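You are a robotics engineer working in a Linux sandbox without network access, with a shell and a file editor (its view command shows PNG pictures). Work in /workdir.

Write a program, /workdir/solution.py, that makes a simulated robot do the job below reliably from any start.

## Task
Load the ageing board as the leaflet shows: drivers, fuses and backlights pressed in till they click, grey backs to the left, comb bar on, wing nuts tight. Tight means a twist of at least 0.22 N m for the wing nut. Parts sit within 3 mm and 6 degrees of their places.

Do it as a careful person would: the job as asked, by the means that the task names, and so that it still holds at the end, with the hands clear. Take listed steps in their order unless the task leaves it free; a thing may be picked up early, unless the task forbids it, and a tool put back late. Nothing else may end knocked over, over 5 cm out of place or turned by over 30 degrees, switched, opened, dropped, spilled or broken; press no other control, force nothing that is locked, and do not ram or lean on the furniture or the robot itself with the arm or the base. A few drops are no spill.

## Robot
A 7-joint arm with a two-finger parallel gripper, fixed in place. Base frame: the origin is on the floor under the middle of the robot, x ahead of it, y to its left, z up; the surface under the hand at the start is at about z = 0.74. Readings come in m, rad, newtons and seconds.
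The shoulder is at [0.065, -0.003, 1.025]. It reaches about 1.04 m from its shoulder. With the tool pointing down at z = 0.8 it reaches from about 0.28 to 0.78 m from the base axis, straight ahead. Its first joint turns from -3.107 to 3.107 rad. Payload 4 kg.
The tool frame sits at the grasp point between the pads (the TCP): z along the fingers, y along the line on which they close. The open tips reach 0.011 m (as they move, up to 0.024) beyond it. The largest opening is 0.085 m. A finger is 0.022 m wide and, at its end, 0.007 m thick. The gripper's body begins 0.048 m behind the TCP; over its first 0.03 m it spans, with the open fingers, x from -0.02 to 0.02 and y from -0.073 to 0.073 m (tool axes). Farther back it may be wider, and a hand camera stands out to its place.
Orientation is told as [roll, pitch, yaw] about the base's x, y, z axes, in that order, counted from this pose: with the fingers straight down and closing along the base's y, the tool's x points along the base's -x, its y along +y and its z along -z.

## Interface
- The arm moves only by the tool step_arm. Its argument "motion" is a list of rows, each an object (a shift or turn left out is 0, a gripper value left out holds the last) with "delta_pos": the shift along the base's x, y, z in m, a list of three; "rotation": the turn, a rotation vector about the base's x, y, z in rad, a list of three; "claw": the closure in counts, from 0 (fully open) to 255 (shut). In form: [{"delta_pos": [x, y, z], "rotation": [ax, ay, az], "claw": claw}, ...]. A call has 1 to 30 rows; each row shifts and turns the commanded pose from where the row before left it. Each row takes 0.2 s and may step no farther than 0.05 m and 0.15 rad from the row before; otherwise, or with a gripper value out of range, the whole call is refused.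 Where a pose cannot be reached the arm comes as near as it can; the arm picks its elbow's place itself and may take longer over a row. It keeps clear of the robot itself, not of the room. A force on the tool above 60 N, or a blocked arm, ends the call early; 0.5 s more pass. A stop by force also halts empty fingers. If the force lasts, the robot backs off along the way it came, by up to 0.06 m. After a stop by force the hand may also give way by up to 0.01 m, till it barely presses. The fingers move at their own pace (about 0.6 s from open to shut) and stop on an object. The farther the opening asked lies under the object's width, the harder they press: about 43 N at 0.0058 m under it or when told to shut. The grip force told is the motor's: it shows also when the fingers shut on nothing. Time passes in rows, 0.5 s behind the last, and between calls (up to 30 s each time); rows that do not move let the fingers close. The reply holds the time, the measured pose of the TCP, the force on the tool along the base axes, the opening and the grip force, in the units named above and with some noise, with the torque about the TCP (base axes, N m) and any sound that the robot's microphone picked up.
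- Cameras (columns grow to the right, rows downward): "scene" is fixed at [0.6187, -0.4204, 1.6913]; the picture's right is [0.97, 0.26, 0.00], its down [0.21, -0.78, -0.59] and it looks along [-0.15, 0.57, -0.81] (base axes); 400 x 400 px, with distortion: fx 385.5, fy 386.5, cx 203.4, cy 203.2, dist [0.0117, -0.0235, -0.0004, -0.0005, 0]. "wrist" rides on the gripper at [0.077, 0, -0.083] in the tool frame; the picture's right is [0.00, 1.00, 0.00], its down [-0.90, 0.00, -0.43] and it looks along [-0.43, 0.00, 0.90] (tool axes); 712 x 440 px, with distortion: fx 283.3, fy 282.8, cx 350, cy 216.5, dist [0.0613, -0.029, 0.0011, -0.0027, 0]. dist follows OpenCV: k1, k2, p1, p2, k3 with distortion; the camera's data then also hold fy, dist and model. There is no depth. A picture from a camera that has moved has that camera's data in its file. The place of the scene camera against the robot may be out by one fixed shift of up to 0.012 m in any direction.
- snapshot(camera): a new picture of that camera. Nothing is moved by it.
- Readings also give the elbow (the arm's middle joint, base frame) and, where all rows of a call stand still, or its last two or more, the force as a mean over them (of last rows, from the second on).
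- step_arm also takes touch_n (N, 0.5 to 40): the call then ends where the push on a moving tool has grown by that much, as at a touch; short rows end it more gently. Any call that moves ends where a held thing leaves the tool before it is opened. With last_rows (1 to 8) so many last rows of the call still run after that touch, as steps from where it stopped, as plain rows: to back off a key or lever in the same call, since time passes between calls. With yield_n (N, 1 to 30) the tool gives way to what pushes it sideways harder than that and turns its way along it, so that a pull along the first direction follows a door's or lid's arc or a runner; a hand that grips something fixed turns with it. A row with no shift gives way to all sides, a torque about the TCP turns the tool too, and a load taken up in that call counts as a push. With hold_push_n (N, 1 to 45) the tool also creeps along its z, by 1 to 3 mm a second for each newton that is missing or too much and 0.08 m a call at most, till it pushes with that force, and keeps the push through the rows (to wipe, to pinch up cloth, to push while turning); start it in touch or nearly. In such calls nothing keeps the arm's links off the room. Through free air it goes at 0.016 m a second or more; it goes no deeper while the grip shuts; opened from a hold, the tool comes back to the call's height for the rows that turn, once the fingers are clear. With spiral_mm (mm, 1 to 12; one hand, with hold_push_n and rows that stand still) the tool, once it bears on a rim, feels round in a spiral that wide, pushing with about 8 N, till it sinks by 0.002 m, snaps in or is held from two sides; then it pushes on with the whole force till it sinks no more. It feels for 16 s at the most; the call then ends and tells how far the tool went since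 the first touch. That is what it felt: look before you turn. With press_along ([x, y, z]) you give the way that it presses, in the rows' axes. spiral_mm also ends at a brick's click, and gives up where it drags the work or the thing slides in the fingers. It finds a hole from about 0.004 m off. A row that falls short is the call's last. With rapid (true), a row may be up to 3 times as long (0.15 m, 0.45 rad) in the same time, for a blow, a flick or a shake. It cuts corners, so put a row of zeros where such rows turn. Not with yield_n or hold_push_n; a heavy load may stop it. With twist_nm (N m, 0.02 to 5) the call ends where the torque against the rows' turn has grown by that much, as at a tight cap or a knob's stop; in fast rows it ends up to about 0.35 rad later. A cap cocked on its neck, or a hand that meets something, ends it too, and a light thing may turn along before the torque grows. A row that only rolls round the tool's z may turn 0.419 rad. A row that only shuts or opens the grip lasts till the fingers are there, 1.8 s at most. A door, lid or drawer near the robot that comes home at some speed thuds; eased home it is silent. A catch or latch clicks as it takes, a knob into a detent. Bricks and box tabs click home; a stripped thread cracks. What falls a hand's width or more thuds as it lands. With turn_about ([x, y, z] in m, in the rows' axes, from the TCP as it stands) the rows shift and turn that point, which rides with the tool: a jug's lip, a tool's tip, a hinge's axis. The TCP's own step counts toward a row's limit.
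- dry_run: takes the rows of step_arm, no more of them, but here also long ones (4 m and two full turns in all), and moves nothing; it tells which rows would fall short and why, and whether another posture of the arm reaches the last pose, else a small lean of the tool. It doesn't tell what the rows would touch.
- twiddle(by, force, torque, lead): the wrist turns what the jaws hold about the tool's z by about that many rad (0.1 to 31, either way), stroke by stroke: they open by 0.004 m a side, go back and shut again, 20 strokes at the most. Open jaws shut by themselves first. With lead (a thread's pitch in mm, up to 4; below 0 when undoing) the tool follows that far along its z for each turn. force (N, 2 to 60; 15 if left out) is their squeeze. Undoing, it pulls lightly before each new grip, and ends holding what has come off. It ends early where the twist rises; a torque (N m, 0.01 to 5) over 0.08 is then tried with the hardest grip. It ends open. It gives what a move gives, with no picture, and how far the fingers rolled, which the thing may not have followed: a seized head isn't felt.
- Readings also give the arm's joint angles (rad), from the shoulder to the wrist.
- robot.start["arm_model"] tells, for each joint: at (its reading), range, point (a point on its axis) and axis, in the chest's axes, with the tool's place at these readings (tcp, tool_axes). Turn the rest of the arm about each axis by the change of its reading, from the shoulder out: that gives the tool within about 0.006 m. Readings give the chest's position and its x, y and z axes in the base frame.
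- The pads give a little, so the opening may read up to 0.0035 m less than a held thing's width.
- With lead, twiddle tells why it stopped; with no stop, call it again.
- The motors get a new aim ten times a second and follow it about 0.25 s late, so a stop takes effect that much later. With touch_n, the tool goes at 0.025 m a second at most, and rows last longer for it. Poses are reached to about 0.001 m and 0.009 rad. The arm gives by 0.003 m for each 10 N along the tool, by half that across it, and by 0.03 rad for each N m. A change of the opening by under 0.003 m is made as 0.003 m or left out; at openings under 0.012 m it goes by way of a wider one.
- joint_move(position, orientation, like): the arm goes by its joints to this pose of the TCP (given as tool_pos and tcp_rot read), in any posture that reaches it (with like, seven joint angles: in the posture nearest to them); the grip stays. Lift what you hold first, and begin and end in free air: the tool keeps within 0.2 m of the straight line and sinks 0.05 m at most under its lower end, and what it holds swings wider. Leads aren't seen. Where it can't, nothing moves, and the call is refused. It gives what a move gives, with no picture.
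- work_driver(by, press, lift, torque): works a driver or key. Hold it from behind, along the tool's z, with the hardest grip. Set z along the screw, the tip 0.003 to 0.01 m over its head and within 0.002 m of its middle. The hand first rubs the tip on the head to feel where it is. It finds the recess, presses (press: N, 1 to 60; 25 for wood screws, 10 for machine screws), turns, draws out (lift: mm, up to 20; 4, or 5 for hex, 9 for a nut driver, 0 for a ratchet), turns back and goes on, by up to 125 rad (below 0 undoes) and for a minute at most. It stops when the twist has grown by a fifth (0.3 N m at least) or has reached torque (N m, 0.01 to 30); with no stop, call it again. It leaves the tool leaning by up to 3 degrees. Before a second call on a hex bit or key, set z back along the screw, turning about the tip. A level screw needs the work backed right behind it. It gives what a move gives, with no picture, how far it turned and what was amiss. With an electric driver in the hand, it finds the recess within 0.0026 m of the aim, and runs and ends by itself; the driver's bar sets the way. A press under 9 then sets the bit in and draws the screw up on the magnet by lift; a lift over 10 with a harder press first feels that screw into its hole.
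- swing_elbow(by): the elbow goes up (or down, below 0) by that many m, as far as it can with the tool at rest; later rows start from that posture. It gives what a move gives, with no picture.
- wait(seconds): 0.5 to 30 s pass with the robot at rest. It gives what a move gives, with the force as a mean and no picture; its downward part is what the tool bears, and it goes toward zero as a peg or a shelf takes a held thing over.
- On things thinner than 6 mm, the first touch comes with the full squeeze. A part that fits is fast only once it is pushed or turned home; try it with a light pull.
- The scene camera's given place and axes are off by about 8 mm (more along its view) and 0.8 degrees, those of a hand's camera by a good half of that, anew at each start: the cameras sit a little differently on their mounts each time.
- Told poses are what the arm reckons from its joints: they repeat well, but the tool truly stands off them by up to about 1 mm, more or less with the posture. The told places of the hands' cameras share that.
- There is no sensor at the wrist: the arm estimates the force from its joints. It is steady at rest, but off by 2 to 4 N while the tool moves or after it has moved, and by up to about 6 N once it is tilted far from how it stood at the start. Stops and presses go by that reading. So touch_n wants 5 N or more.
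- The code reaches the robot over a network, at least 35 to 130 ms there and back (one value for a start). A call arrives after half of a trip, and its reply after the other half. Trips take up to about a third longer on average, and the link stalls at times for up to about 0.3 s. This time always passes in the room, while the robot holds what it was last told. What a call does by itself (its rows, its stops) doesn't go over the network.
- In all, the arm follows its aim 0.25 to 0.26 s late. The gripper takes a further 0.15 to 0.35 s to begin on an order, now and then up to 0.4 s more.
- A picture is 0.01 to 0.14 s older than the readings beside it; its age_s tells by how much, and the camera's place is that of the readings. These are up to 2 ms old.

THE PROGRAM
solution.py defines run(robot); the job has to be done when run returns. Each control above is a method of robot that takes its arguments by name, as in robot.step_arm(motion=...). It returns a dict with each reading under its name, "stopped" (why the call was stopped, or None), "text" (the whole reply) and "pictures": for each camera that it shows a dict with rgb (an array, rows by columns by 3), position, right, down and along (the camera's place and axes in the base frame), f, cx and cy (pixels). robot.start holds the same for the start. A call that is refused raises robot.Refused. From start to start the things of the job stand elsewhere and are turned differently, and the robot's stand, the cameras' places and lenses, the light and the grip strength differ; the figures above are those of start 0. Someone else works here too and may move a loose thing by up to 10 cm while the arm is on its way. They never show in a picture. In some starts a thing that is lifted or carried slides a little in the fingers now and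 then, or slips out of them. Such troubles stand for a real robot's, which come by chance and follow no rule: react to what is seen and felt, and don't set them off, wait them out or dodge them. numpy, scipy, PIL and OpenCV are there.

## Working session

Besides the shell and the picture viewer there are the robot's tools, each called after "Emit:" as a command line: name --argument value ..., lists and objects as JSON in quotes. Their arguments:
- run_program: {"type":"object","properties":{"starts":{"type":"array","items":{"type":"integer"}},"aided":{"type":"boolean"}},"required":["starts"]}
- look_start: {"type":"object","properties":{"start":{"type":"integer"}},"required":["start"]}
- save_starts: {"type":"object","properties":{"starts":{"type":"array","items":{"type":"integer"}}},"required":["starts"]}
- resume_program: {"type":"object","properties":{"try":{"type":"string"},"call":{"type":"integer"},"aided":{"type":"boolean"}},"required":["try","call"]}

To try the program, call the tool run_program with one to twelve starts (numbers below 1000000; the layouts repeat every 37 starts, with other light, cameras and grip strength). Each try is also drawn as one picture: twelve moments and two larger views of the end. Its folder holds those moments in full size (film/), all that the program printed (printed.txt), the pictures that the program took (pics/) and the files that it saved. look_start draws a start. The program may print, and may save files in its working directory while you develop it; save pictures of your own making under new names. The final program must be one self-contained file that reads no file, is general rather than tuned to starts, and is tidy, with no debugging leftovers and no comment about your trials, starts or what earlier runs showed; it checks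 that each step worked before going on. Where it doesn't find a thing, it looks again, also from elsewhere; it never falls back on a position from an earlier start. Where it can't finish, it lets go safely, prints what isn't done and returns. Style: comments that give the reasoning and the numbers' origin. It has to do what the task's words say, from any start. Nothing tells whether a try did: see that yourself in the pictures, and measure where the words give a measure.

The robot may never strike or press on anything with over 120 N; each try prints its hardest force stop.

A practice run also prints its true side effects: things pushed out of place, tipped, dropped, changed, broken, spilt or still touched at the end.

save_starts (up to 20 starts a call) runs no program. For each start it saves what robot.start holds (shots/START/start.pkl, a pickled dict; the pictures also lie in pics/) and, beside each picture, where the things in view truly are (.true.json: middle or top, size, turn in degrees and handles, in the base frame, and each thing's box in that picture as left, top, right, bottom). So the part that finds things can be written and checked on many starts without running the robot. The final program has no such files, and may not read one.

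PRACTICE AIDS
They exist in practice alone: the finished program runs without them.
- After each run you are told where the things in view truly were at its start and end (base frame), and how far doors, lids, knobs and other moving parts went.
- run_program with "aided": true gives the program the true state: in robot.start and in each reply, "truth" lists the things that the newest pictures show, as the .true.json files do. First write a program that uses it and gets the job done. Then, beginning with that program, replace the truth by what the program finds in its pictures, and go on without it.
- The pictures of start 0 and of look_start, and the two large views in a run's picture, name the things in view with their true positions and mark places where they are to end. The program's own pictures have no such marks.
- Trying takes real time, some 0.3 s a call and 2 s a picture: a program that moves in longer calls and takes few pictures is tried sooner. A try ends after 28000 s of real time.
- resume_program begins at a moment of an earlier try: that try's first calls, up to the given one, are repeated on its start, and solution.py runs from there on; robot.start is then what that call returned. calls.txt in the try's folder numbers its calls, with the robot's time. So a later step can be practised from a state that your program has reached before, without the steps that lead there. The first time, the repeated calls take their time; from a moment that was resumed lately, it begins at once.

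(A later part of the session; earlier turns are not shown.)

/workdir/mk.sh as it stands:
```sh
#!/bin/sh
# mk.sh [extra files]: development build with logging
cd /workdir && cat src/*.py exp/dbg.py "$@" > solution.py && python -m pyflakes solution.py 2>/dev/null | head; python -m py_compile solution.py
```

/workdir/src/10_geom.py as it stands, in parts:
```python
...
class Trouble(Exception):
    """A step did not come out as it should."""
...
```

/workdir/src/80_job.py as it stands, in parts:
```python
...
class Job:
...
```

```bash
cd /workdir; for s in 27 34 35; do echo == $s; ls runs/055_start$s | head -20; ls runs/055_start$s/pics | wc -l; sort runs/055_start$s/printed.txt | uniq -c | head; done; cat exp/dbg.py; cat exp/dev.py
```

```text
== 27
calls.txt
film
film.png
pics
printed.txt
solution.py
682
      1 Not done: white driver, fuse of the white zone, fuse of the green zone, fuse of the orange zone, white backlight 1, white backlight 2, white backlight 3, green backlight 1, green backlight 2, green backlight 3, orange backlight 1, orange backlight 2, orange backlight 3, left spacer tube, right spacer tube, comb bar, left wing nut, right wing nut
      1 Stopped: the white driver could not be fitted.
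== 34
calls.txt
film
film.png
pics
printed.txt
solution.py
594
      1 At the fuse of the green zone: a move was stopped: stopped in row 7: the held thing left the tool; the commanded pose is now the measured one.
      1 At the green driver: the driver is not where it was.
      1 Not done: left wing nut
      1 Stopped: the left wing nut could not be fitted.
== 35
calls.txt
film
film.png
pics
printed.txt
solution.py
156
      1 At the white backlight 3: the white backlight 3 does not go in.
     29 At the white backlight 3: there is no clear way for the hand.
      1 Not done: white backlight 3, green backlight 1, green backlight 2, green backlight 3, orange backlight 1, orange backlight 2, orange backlight 3, left spacer tube, right spacer tube, comb bar, left wing nut, right wing nut
      1 Stopped: there is no clear way for the hand.


# ---- development logging (not part of the final program)
import pickle, time, traceback
np.set_printoptions(suppress=True, precision=2, linewidth=200)
_F=open('log.txt','w'); LOG=[]; _N=[0]; _T0=time.process_time(); JOB=[None]
def note(*a):
    _F.write(' '.join(map(str,a))+'\n'); _F.flush()
def pp(P): return 'None' if P is None else '%s %s'%(np.round(P.p*1e3,1),np.round(Rotation.from_matrix(P.R).as_euler('ZYX',degrees=True),1))
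import warnings; warnings.filterwarnings('ignore',message='Gimbal')
def _st(o):
    if isinstance(o,Pose): return ('Pose',o.p,o.R)
    return o
_call=Arm.call
def _dbg(self,name,**a):
    s=_call(self,name,**a); r=self.reply; _N[0]+=1
    if name=='swing_elbow': note('    #%d swing q=%s'%(_N[0],self.joints)); return s
    known=('mean force','time_s','tool_pos','tcp_rot','contact_force','wrist_torque','width','grasp_force','joint angles','elbow','chest','joints allow')
    extra=[l[:200] for l in r['text'].split('\n') if not l.startswith(known+('stops so far',))]
    extra=[('touch' if 'changed by as much as was asked' in l else l) for l in extra]
    e=(self.pose.p-self.aim.p)*1e3; er=turn_between(self.aim.R,self.pose.R)/DEG
    note('    #%d %s%s t=%.0f p=%s e=%s er=%s F=%s Tz=%s w=%.1f'%(_N[0],len(a['motion']) if 'motion' in a else name,{k:v for k,v in a.items() if k not in('motion','position','orientation','like','press_along')} or '',r['time_s'],np.round(np.array(r['tool_pos'])*1e3,1),e.round(1),er.round(1),self.force,r['wrist_torque'][2],r['width']*1e3),extra or '')
    return s
Arm.call=_dbg
class _Rob:
    def __init__(s,r): s._r=r
    def __getattr__(s,k): return getattr(s._r,k)
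    def snapshot(s,**k):
        r=s._r.snapshot(**k); _N[0]+=1; s.truth=r.get('truth'); return r
_shoot=Eyes.shoot
def _sh(self):
    v=_shoot(self); v.n=_N[0]; v.truth=self.arm.robot.truth
    b=self.bench; j=JOB[0]
    LOG.append(dict(n=v.n,gain=self.gain,mount=_st(self.mount),tool=_st(self.arm.pose),width=self.arm.width,truth=v.truth,q=self.arm.reply['joint angles'],
        fix=[_st(x) for x in (b.board,b.plate,b.rack,b.leaflet)],table=b.table,rim=b.rim and b.rim.points[b.rim.vertices],zones=b.zone_colours,specks=(b.specks.astype('f4'),b.speck_colours.astype('i1')),
        parts=[(p.kind.name,p.colour,_st(p.pose),p.fitted) for p in b.parts],held=(j.part.kind.name,_st(j.held)) if j.part else None))
    note('    #%d picture'%v.n)
    return v
Eyes.shoot=_sh
WORD={'driver':'driver','fuse':'fuse','backlight':'backlight','spacer tube':'tube','comb bar':'comb','wing nut':'nut'}
def vs(view,kind,pose):
    ts=[t for t in (view.truth or []) if WORD[kind.name] in t['name']]
    if not ts or pose is None: return ''
    t=min(ts,key=lambda t:np.linalg.norm(np.array(t['centre'])-pose(kind.middle)))
    return 'TRUTH %s d=%s tilt %s/%.0f yaw %s'%(t['name'][IN_VIEW],((np.array(t['centre'])-pose(kind.middle))*1e3).round(1),t['tilt'],pose.tilt/DEG,t['yaw'])
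def _wrap(cls,name,after=None,before=None):
    f=getattr(cls,name)
    def g(*a,**k):
        if before: note(before(*a,**k))
        t=time.process_time()
        try: r=f(*a,**k)
        except Trouble as e:
            note('  !! %s.%s: %r'%(cls.__name__,name,e)); raise
        if after: note(after(r,*a,**k),'(%.1fs)'%(time.process_time()-t))
        return r
    setattr(cls,name,g)
_wrap(Bench,'calibrate',lambda r,s,v,h:'CAL mount %s board %s'%(pp(r),pp(s.board)))
_wrap(Eyes,'survey',lambda r,s:'SURVEY %s specks %d cards %s'%([pp(s.bench.board.inv()@x) for x in (s.bench.plate,s.bench.rack,s.bench.leaflet)],len(s.bench.specks),[p.colour[0]+('' if p.pose.y@s.bench.board.x<0 else '!') for p in s.bench.parts if p.kind is CARD]))
_wrap(Eyes,'match',lambda r,s,v,im,p,g,h=():'  match #%d %s %s g=%d n=%d score %.2f %s %s'%(v[0].n,p.colour,p.kind.name,len(g),len(h),r[0],pp(r[1]),vs(v[-1],p.kind,r[1])))
_wrap(Eyes,'examine',before=lambda s,p,pt,*a,**k:'  examine for %s %s at %s'%(p.colour,p.kind.name,(pt*1e3).round()))
_wrap(Eyes,'refit',lambda r,s,v,p,*a,**k:'  refit #%d %s share %.2f moved %s rot %s %s'%(v.n,p.kind.name,r[1],((r[0](p.kind.middle)-p.middle)*1e3).round(1),(turn_between(p.pose.R,r[0].R)/DEG).round(1),vs(v,p.kind,r[0])))
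_wrap(Eyes,'board_near',lambda r,s,v,slot,l:'  board_near #%d d=%s'%(v.n,(((r@slot.pose).p-(s.bench.board@slot.pose).p)*1e3).round(1)))
_wrap(Eyes,'in_hand',lambda r,s,v,k,h,f,pr=False:'  in_hand #%d foot d(tool)=%s rot %s share %s %s'%(v.n,((r.p-h.p)*1e3).round(1),(turn_between(h.R,r.R)/DEG).round(1),'%.2f/%.2f'%(_SH[0],max(_SH)) if _SH else '',vs(v,k,s.arm.pose@r)),before=lambda *a:_SH.clear() or '    #in')
_SH=[]; _fp=fit_pose
def fit_pose(*a,**k):
    r=_fp(*a,**k); _SH.append(r[1]); return r
def _plan(r,s,ch):
    if r is None: return '  plan NONE %s'%pp(s.part.pose)
    g,end=r; ish=np.allclose(end.p,s.home.p); a=s.part.pose@g.hand; b=end@g.hand
    return '  plan %s w=%.0f/%.0f d=%.1f yaw %.0f lean %.0f roll %.0f -> %s yaw %.0f lean %.0f at %s tilt %.0f'%(s.kind.name,g.width*1e3,g.opening*1e3,g.depth*1e3,wrap(stance(a)[0]-bearing(a.p))/DEG,stance(a)[1]/DEG,np.arcsin(a.y[2])/DEG,'HOME' if ish else 'stage',wrap(stance(b)[0]-bearing(b.p))/DEG,stance(b)[1]/DEG,(end.p*1e3).round(),end.tilt/DEG)
_wrap(Planner,'plan',_plan)
_wrap(Job,'load',before=lambda s,slot:'== %s'%slot.name)
_wrap(Job,'pick'); _wrap(Job,'insert'); _wrap(Job,'secure'); _wrap(Mover,'go')
_wrap(Job,'line_up',lambda r,s,*a:'  line_up tool home %s'%(r.p*1e3).round(1))
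for _m in ('plug','slide_on','start_thread'): _wrap(Job,_m,lambda r,s,tool,slot:'  seat %s %s d=%s'%(slot.name,r,((s.arm.pose.p-tool.p)*1e3).round(1)))
_init=Job.__init__
def _ji(self,robot):
    _init(self,_Rob(robot)); JOB[0]=self
Job.__init__=_ji
_run=run
def run(robot):
    try: _run(robot)
    except Exception:
        note(traceback.format_exc()); print(traceback.format_exc()[-200:])
    note('END cpu %.0f'%(time.process_time()-_T0))
    pickle.dump(LOG,open('log.pkl','wb'))
_wrap(Eyes,'feel_board',lambda r,s:'FEEL %s %.1f'%(r,s.bench.board.p[2]*1e3))
_wrap(Job,'recover',lambda r,s,p:'  recovered likely %s'%pp(p.likely))
_wrap(Job,'set_down')
_wrap(Job,'tighten',lambda r,s:'  tighten %s'%r)
_wrap(Job,'push_home',lambda r,s,p:'  push_home %s'%s.clicked())
_wrap(Job,'load',lambda r,s,slot:'  loaded' if r else 'FAILED %s'%slot.name)
_wrap(Planner,'shove',lambda r,s:'  drag '+str(r and (pp(r[0]),(r[1]*1e3).round())))
_wrap(Job,'shove')
_wrap(Bench,'enter',lambda r,s,p,pose,v:'  ENTER %s %s %s'%(p.colour,p.kind.name,pp(pose)))
_wrap(Arm,'push',lambda r,s,f:'  push %d F=%s %s'%(f,s.force,'CLICK' if 'snap' in s.sounds else ''))
_print=print
def print(*a):
    note('PRINT',*a)
    if not a[0].startswith('At the'): _print(*a)
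_wrap(Mover,'touch',lambda r,s,*a:'  touch %.1f'%(r*1e3))
_wrap(Mover,'unwind',before=lambda s:'  UNWIND %s'%s.arm.joints)
_wrap(Job,'sink',lambda r,s,tool,*a:'  sink %s d=%s'%(r,((s.arm.pose.p-tool.p)*1e3).round(1)))
def _tb(name):
    f=getattr(Job,name)
    def g(s):
        try: return f(s)
        except Trouble: raise
        except Exception: note('CRASH',traceback.format_exc()); raise
    setattr(Job,name,g)
for _m in ('work','put_back','withdraw'): _tb(_m)
_wrap(Planner,'blocker',lambda r,s:'  blocker %s'%(r and pp(r.pose)))
_wrap(Job,'put_aside',lambda r,s,t:'  put_aside %s %s'%(r,pp(t.pose)))
_wrap(Job,'lay_down',lambda r,s,*a:'  laid down')
import pickle,glob,sys,time
for f in sorted(glob.glob('/workdir/src/*.py')): exec(compile(open(f).read(),f,'exec'))
np.set_printoptions(suppress=True,linewidth=170,precision=3)
@functools.lru_cache(None)
def loadlog(run): return pickle.load(open(f'/workdir/runs/{run}/log.pkl','rb'))
def rpose(r): return Pose(r['tool_pos'],Rotation.from_euler('xyz',r['tcp_rot']).as_matrix()@TOOL_DOWN)
def mkview(l,gain=1,mount=Pose()): return View(l[1],hand_boxes(l[2]['width'])[IN_VIEW].at(rpose(l[2])),gain,mount)
def draw(view,model,pose,s=2,crop=None,col=(0,0,255),im=None,screens=Boxes.around(),mid=None):
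    if im is None: im=cv2.resize(np.clip(view.rgb[:,:,::-1],0,255).astype('u1'),None,fx=s,fy=s,interpolation=cv2.INTER_CUBIC)
    pts,*_=model.outline(view,pose,screens,1.0)
    for p in view.pixels(pose(pts)):
        q=np.rint((p+0.5)*s-0.5).astype(int)
        if 0<=q[0]<im.shape[1] and 0<=q[1]<im.shape[0]: im[q[1],q[0]]=col
    if crop:
        c=(view.pixels(pose(model.start.mean(0) if mid is None else mid))*s).astype(int); im=cv2.copyMakeBorder(im,crop,crop,crop,crop,0)
        c=np.clip(c,0,[im.shape[1]-2*crop,im.shape[0]-2*crop]); im=im[c[1]:c[1]+2*crop,c[0]:c[0]+2*crop]
    return im
def montage(ims,cols,out='/workdir/v/a.png'):
    ims=[cv2.cvtColor(i,cv2.COLOR_GRAY2BGR) if i.ndim==2 else i for i in ims]
    h=max(i.shape[0] for i in ims); w=max(i.shape[1] for i in ims)
    ims=[cv2.copyMakeBorder(i,0,h-i.shape[0],0,w-i.shape[1],0) for i in ims]
    cols=min(cols,len(ims))
    while len(ims)%cols: ims.append(np.zeros_like(ims[0]))
    cv2.imwrite(out,np.vstack([np.hstack(ims[i:i+cols]) for i in range(0,len(ims),cols)]))
def pp(P): return '%s %s'%(np.round(P.p*1e3,1),np.round(Rotation.from_matrix(P.R).as_euler('ZYX',degrees=True),1))
import warnings; warnings.filterwarnings('ignore',message='Gimbal')
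import json
from PIL import Image
KINDS={k.name:k for k in (DRIVER,FUSE,CARD,TUBE,BAR,NUT)}
def _ps(o): return None if o is None else Pose(o[1],o[2])
def entry(run,n):
    return [e for e in loadlog(run) if e['n']<=n][-1]
@functools.lru_cache(None)
def _pics(run): return [(f[:-5],json.load(open(f))) for f in sorted(glob.glob(f'/workdir/runs/{run}/pics/*_wrist.json'),key=lambda f:int(f.split('/')[-1].split('_')[0]))[1:]]
def picture(run,n):
    L=loadlog(run); k=[e['n'] for e in L].index(n); P=_pics(run)
    f,d=P[k] if len(P)==len(L) else min(P,key=lambda p:np.linalg.norm(p[1]['position']-_ps(L[k]['tool'])(CAMERA)))
    assert np.linalg.norm(d['position']-_ps(L[k]['tool'])(CAMERA))<0.003
    return dict(d,rgb=np.array(Image.open(f+'.png').convert('RGB')))
def view_of(run,e,mount=None):
    if isinstance(e,int): e=entry(run,e)
    v=View(picture(run,e['n']),hand_boxes(e['width'])[IN_VIEW].at(_ps(e['tool'])),e['gain'],mount or _ps(e['mount'])); v.n=e['n']; v.truth=e['truth']; return v
class FakeRobot:
    class Refused(Exception): pass
    def __init__(s,k=0): s.start=pickle.load(open(f'/workdir/shots/{k}/start.pkl','rb'))
def _rim(r):
    if r is None or hasattr(r,'equations'): return r
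    if r.shape[1]==2: return ConvexHull(r)
    P=np.array([np.linalg.solve([a[:2],c[:2]],[-a[2],-c[2]]) for a,c in itertools.combinations(r,2) if abs(np.linalg.det([a[:2],c[:2]]))>1e-9])
    return ConvexHull(P[(P@r[:,:2].T+r[:,2]).max(1)<1e-7])
def state(run,n):
    e=entry(run,n); j=Job(FakeRobot()); b=j.bench
    b.board,b.plate,b.rack,b.leaflet=map(_ps,e['fix']); b.table=e['table']; b.rim=_rim(e['rim']); b.zone_colours=e['zones']
    b.specks,b.speck_colours=e['specks'][0].astype(float),e['specks'][1].astype(int)
    for name,col,pose,fit_ in e['parts']:
        p=Part(KINDS[name],col,_ps(pose)); p.fitted=fit_; b.parts.append(p)
    t=_ps(e['tool']); j.arm.aim=t; j.arm.reply=dict(j.arm.reply,tool_pos=t.p,tcp_rot=Rotation.from_matrix(t.R@TOOL_DOWN).as_euler('xyz'),width=e['width'])
    j.eyes.mount=_ps(e['mount'])
    if e['held']: j.held=_ps(e['held'][1])
    return j
def bgr(v,s=1): return cv2.resize(np.clip(v.rgb[:,:,::-1],0,255).astype('u1'),None,fx=s,fy=s,interpolation=cv2.INTER_AREA if s<1 else cv2.INTER_CUBIC)
exec(open('/workdir/exp/cases.py').read())
```

View /workdir/runs/055_start27/film.png

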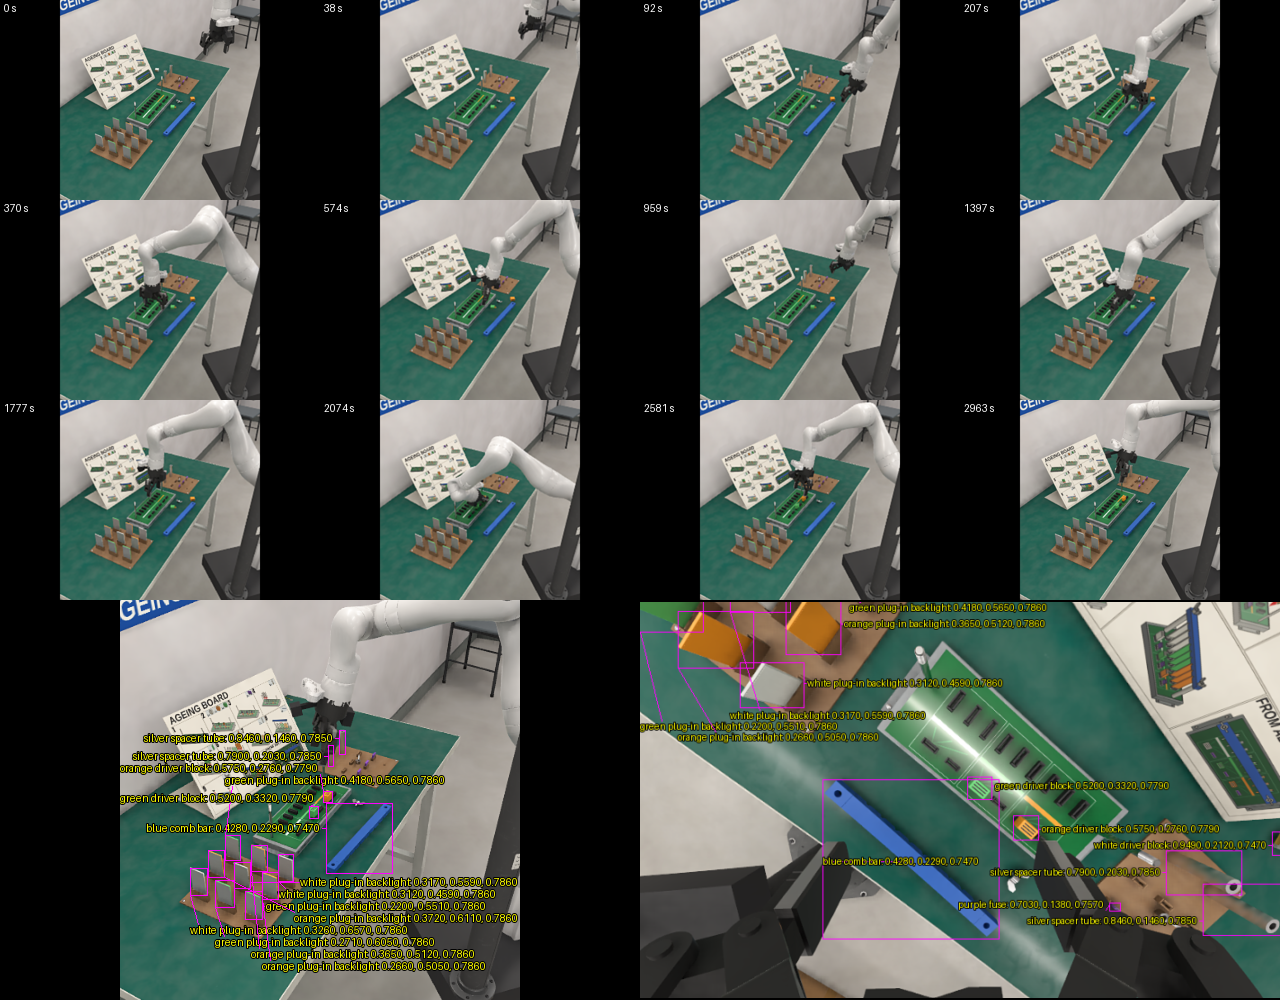

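View /workdir/runs/055_start34/film.png

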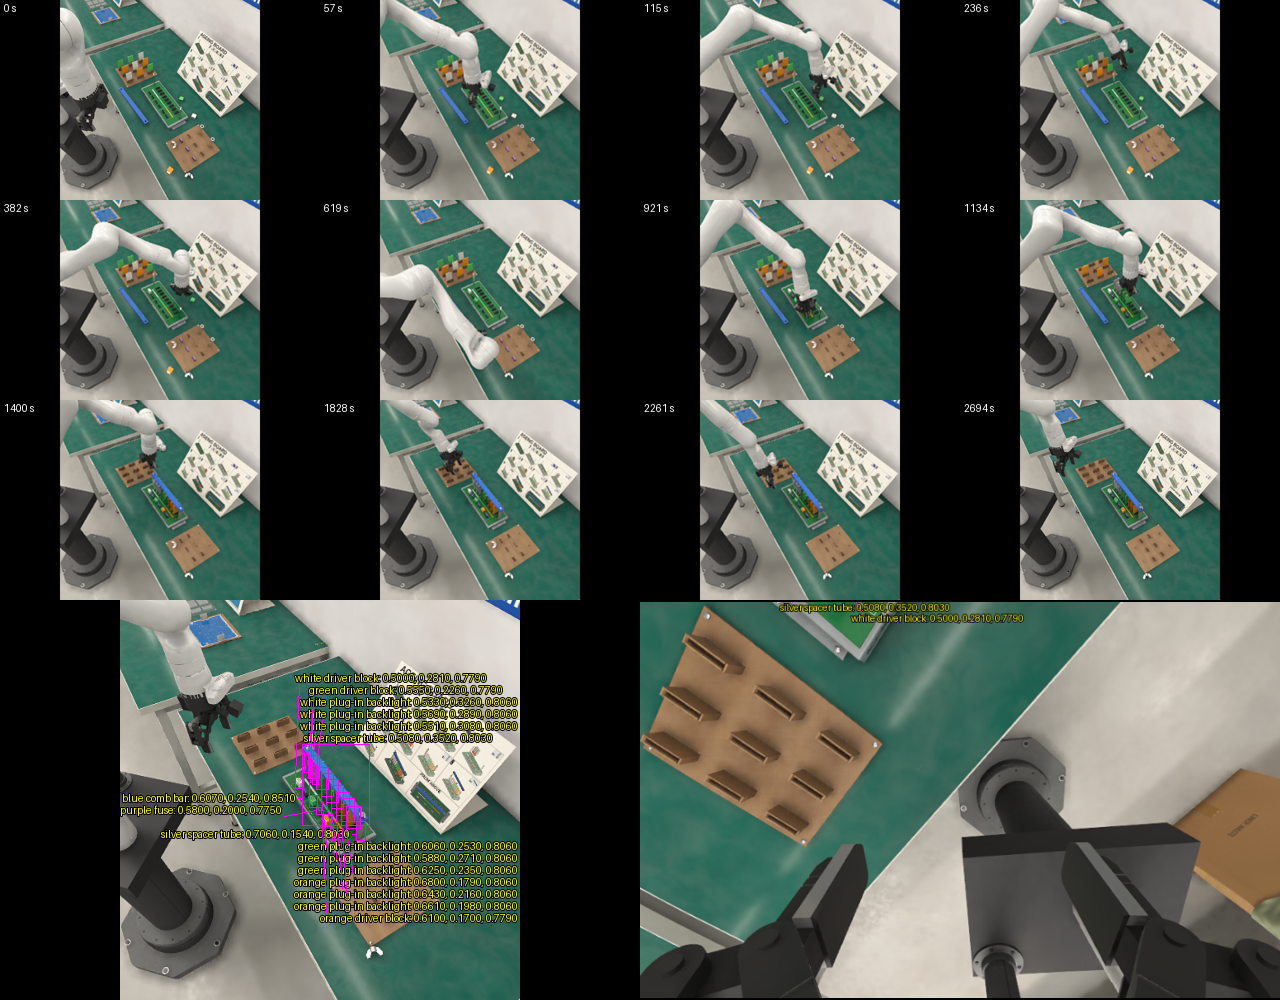

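View /workdir/runs/055_start35/film.png

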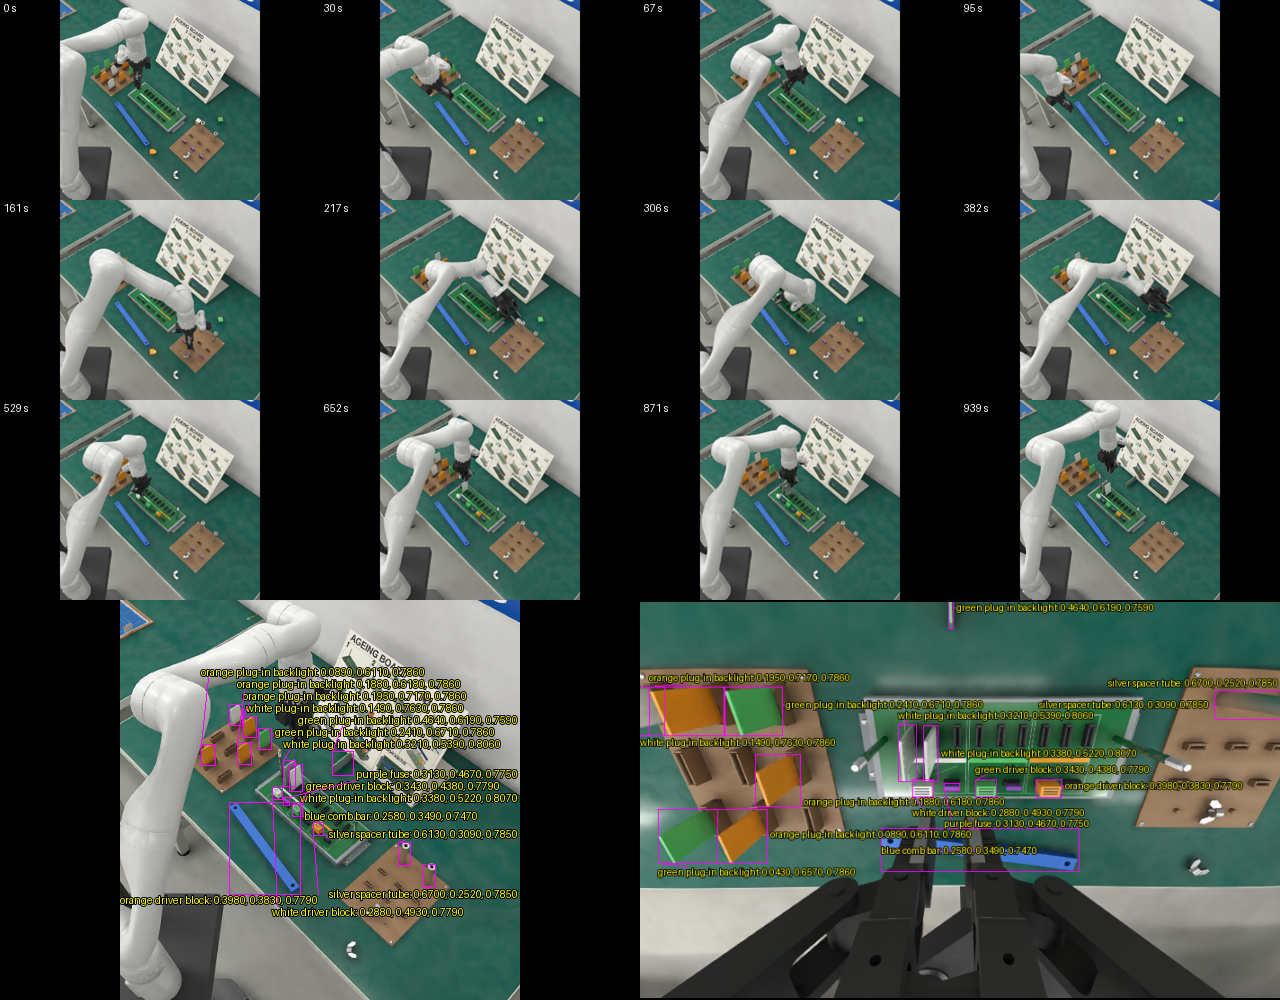

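```bash
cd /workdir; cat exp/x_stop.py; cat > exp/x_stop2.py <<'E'


_ld=Job.load
def _ld2(s,slot):
    if any(p.pose is None for p in s.bench.parts) and slot.name=='white driver' or slot.name=='green backlight 1': raise Trouble('dev stop')
    return _ld(s,slot)
Job.load=_ld2
E
./mk.sh exp/x_stop2.py; df -h /workdir | tail -1
```

```text
# stop the job at the first tube
_adv9=Job.advance
def _adv92(self,part,slot,chance,stir):
    if part.kind is TUBE: raise KeyboardInterrupt
    return _adv9(self,part,slot,chance,stir)
Job.advance=_adv92
_w9=Job.work
def _w92(s):
    try: _w9(s)
    except KeyboardInterrupt: pass
Job.work=_w92
/dev/vda        252G  8.0G   74G  10% /
```

Emit:
run_program --starts '[27,34,35]'

```text
start 27: the program ran to its end; ended at 932 s after 304 calls; force stops 0; side effects: none; picture: runs/056_start27/film.png
truly, at the start (base frame, m): blue comb bar middle [0.428, 0.229, 0.747], turned -49.0 degrees; silver spacer tube middle [0.79, 0.203, 0.785], turned -45.0 degrees; silver spacer tube middle [0.846, 0.146, 0.785], turned -45.0 degrees; white plug-in backlight middle [0.317, 0.559, 0.786], turned -45.0 degrees; white plug-in backlight middle [0.326, 0.657, 0.786], turned -45.0 degrees; white plug-in backlight middle [0.312, 0.459, 0.786], turned -45.0 degrees; green plug-in backlight middle [0.22, 0.551, 0.786], turned -45.0 degrees; green plug-in backlight middle [0.418, 0.565, 0.786], turned -45.0 degrees; green plug-in backlight middle [0.271, 0.605, 0.786], turned -45.0 degrees; orange plug-in backlight middle [0.372, 0.611, 0.786], turned -45.0 degrees; orange plug-in backlight middle [0.365, 0.512, 0.786], turned -45.0 degrees; orange plug-in backlight middle [0.266, 0.505, 0.786], turned -45.0 degrees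; green driver block middle [0.528, 0.236, 0.747], turned 159.0 degrees; orange driver block middle [0.575, 0.103, 0.747], turned -99.0 degrees; white driver block middle [0.949, 0.212, 0.747], turned 65.0 degrees; purple fuse middle [0.703, 0.138, 0.757], turned -45.0 degrees
truly, at the end (base frame, m): blue comb bar middle [0.428, 0.229, 0.747], turned -49.0 degrees; silver spacer tube middle [0.79, 0.203, 0.785], turned -45.0 degrees; silver spacer tube middle [0.846, 0.146, 0.785], turned -45.0 degrees; white plug-in backlight middle [0.317, 0.559, 0.786], turned -45.0 degrees; white plug-in backlight middle [0.326, 0.657, 0.786], turned -45.0 degrees; white plug-in backlight middle [0.312, 0.459, 0.786], turned -45.0 degrees; green plug-in backlight middle [0.22, 0.551, 0.786], turned -45.0 degrees; green plug-in backlight middle [0.418, 0.565, 0.786], turned -45.0 degrees; green plug-in backlight middle [0.271, 0.605, 0.786], turned -45.0 degrees; orange plug-in backlight middle [0.372, 0.611, 0.786], turned -45.0 degrees; orange plug-in backlight middle [0.365, 0.512, 0.786], turned -45.0 degrees; orange plug-in backlight middle [0.266, 0.505, 0.786], turned -45.0 degrees; green driver block middle [0.528, 0.236, 0.747], turned 159.0 degrees; orange driver block middle [0.575, 0.103, 0.747], turned -99.0 degrees; white driver block middle [0.949, 0.212, 0.747], turned 65.0 degrees; purple fuse middle [0.703, 0.138, 0.757], turned -45.0 degrees
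Stopped: dev stop.
Not done: white driver, green driver, orange driver, fuse of the white zone, fuse of the green zone, fuse of the orange zone, white backlight 1, white backlight 2, white backlight 3, green backlight 1, green backlight 2, green backlight 3, orange backlight 1, orange backlight 2, orange backlight 3, left spacer tube, right spacer tube, comb bar, left wing nut, right wing nut

start 34: the program ran to its end; ended at 1032 s after 477 calls; force stops 0; side effects: none; picture: runs/056_start34/film.png
truly, at the start (base frame, m): blue comb bar middle [0.423, 0.185, 0.747], turned -40.0 degrees; silver spacer tube middle [0.825, 0.097, 0.785], turned -45.0 degrees; silver spacer tube middle [0.882, 0.04, 0.785], turned -45.0 degrees; white plug-in backlight middle [0.353, 0.453, 0.786], turned -45.0 degrees; white plug-in backlight middle [0.361, 0.551, 0.786], turned -45.0 degrees; white plug-in backlight middle [0.347, 0.353, 0.786], turned -45.0 degrees; green plug-in backlight middle [0.255, 0.445, 0.786], turned -45.0 degrees; green plug-in backlight middle [0.453, 0.459, 0.786], turned -45.0 degrees; green plug-in backlight middle [0.307, 0.499, 0.786], turned -45.0 degrees; orange plug-in backlight middle [0.407, 0.505, 0.786], turned -45.0 degrees; orange plug-in backlight middle [0.4, 0.406, 0.786], turned -45.0 degrees; orange plug-in backlight middle [0.301, 0.399, 0.786], turned -45.0 degrees; green driver block middle [0.692, 0.301, 0.747], turned -10.0 degrees; orange driver block middle [0.715, -0.127, 0.747], turned 158.0 degrees; white driver block middle [0.783, 0.199, 0.747], turned -14.0 degrees; purple fuse middle [0.739, 0.032, 0.757], turned -45.0 degrees
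truly, at the end (base frame, m): blue comb bar middle [0.423, 0.185, 0.747], turned -40.0 degrees; silver spacer tube middle [0.825, 0.097, 0.785], turned -45.0 degrees; silver spacer tube middle [0.882, 0.04, 0.785], turned -45.0 degrees; white plug-in backlight middle [0.551, 0.308, 0.806], turned -45.0 degrees; white plug-in backlight middle [0.569, 0.29, 0.806], turned -45.0 degrees; white plug-in backlight middle [0.533, 0.326, 0.806], turned -45.0 degrees; green plug-in backlight middle [0.255, 0.445, 0.786], turned -45.0 degrees; green plug-in backlight middle [0.453, 0.459, 0.786], turned -45.0 degrees; green plug-in backlight middle [0.307, 0.499, 0.786], turned -45.0 degrees; orange plug-in backlight middle [0.407, 0.505, 0.786], turned -45.0 degrees; orange plug-in backlight middle [0.4, 0.406, 0.786], turned -45.0 degrees; orange plug-in backlight middle [0.301, 0.399, 0.786], turned -45.0 degrees; green driver block middle [0.555, 0.226, 0.779], turned -45.0 degrees; orange driver block middle [0.61, 0.17, 0.779], turned -45.0 degrees; white driver block middle [0.5, 0.281, 0.779], turned 135.0 degrees; purple fuse middle [0.525, 0.255, 0.775], turned -45.0 degrees
Stopped: dev stop.
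Not done: green backlight 1, green backlight 2, green backlight 3, orange backlight 1, orange backlight 2, orange backlight 3, left spacer tube, right spacer tube, comb bar, left wing nut, right wing nut

start 35: the program ran to its end; ended at 1580 s after 674 calls; force stops 0; side effects: none; picture: runs/056_start35/film.png
truly, at the start (base frame, m): blue comb bar middle [0.258, 0.349, 0.747], turned 126.0 degrees; silver spacer tube middle [0.613, 0.309, 0.785], turned -45.0 degrees; silver spacer tube middle [0.67, 0.252, 0.785], turned -45.0 degrees; white plug-in backlight middle [0.141, 0.665, 0.786], turned -45.0 degrees; white plug-in backlight middle [0.149, 0.763, 0.786], turned -45.0 degrees; white plug-in backlight middle [0.135, 0.565, 0.786], turned -45.0 degrees; green plug-in backlight middle [0.043, 0.657, 0.786], turned -45.0 degrees; green plug-in backlight middle [0.241, 0.671, 0.786], turned -45.0 degrees; green plug-in backlight middle [0.095, 0.711, 0.786], turned -45.0 degrees; orange plug-in backlight middle [0.195, 0.717, 0.786], turned -45.0 degrees; orange plug-in backlight middle [0.188, 0.618, 0.786], turned -45.0 degrees; orange plug-in backlight middle [0.089, 0.611, 0.786], turned -45.0 degrees; green driver block middle [0.717, 0.378, 0.747], turned 3.0 degrees; orange driver block middle [0.375, 0.191, 0.747], turned -85.0 degrees; white driver block middle [0.6, 0.36, 0.751], turned 136.0 degrees; purple fuse middle [0.527, 0.244, 0.757], turned -45.0 degrees
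truly, at the end (base frame, m): blue comb bar middle [0.258, 0.349, 0.747], turned 126.0 degrees; silver spacer tube middle [0.613, 0.309, 0.785], turned -45.0 degrees; silver spacer tube middle [0.67, 0.252, 0.785], turned -45.0 degrees; white plug-in backlight middle [0.149, 0.763, 0.786], turned -45.0 degrees; green plug-in backlight middle [0.043, 0.657, 0.786], turned -45.0 degrees; green plug-in backlight middle [0.241, 0.671, 0.786], turned -45.0 degrees; orange plug-in backlight middle [0.195, 0.717, 0.786], turned -45.0 degrees; orange plug-in backlight middle [0.188, 0.618, 0.786], turned -45.0 degrees; orange plug-in backlight middle [0.089, 0.611, 0.786], turned -45.0 degrees; green driver block middle [0.343, 0.438, 0.779], turned -45.0 degrees; orange driver block middle [0.398, 0.383, 0.779], turned -45.0 degrees; white driver block middle [0.288, 0.493, 0.779], turned -45.0 degrees; purple fuse middle [0.313, 0.468, 0.775], turned 135.0 degrees; purple fuse middle [0.368, 0.412, 0.775], turned 135.0 degrees; purple fuse middle [0.423, 0.357, 0.775], turned -45.0 degrees; wing nut middle [0.538, 0.171, 0.752], turned -138.0 degrees
Stopped: dev stop.
Not done: white backlight 3, green backlight 1, green backlight 2, green backlight 3, orange backlight 1, orange backlight 2, orange backlight 3, left spacer tube, right spacer tube, comb bar, left wing nut, right wing nut
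```

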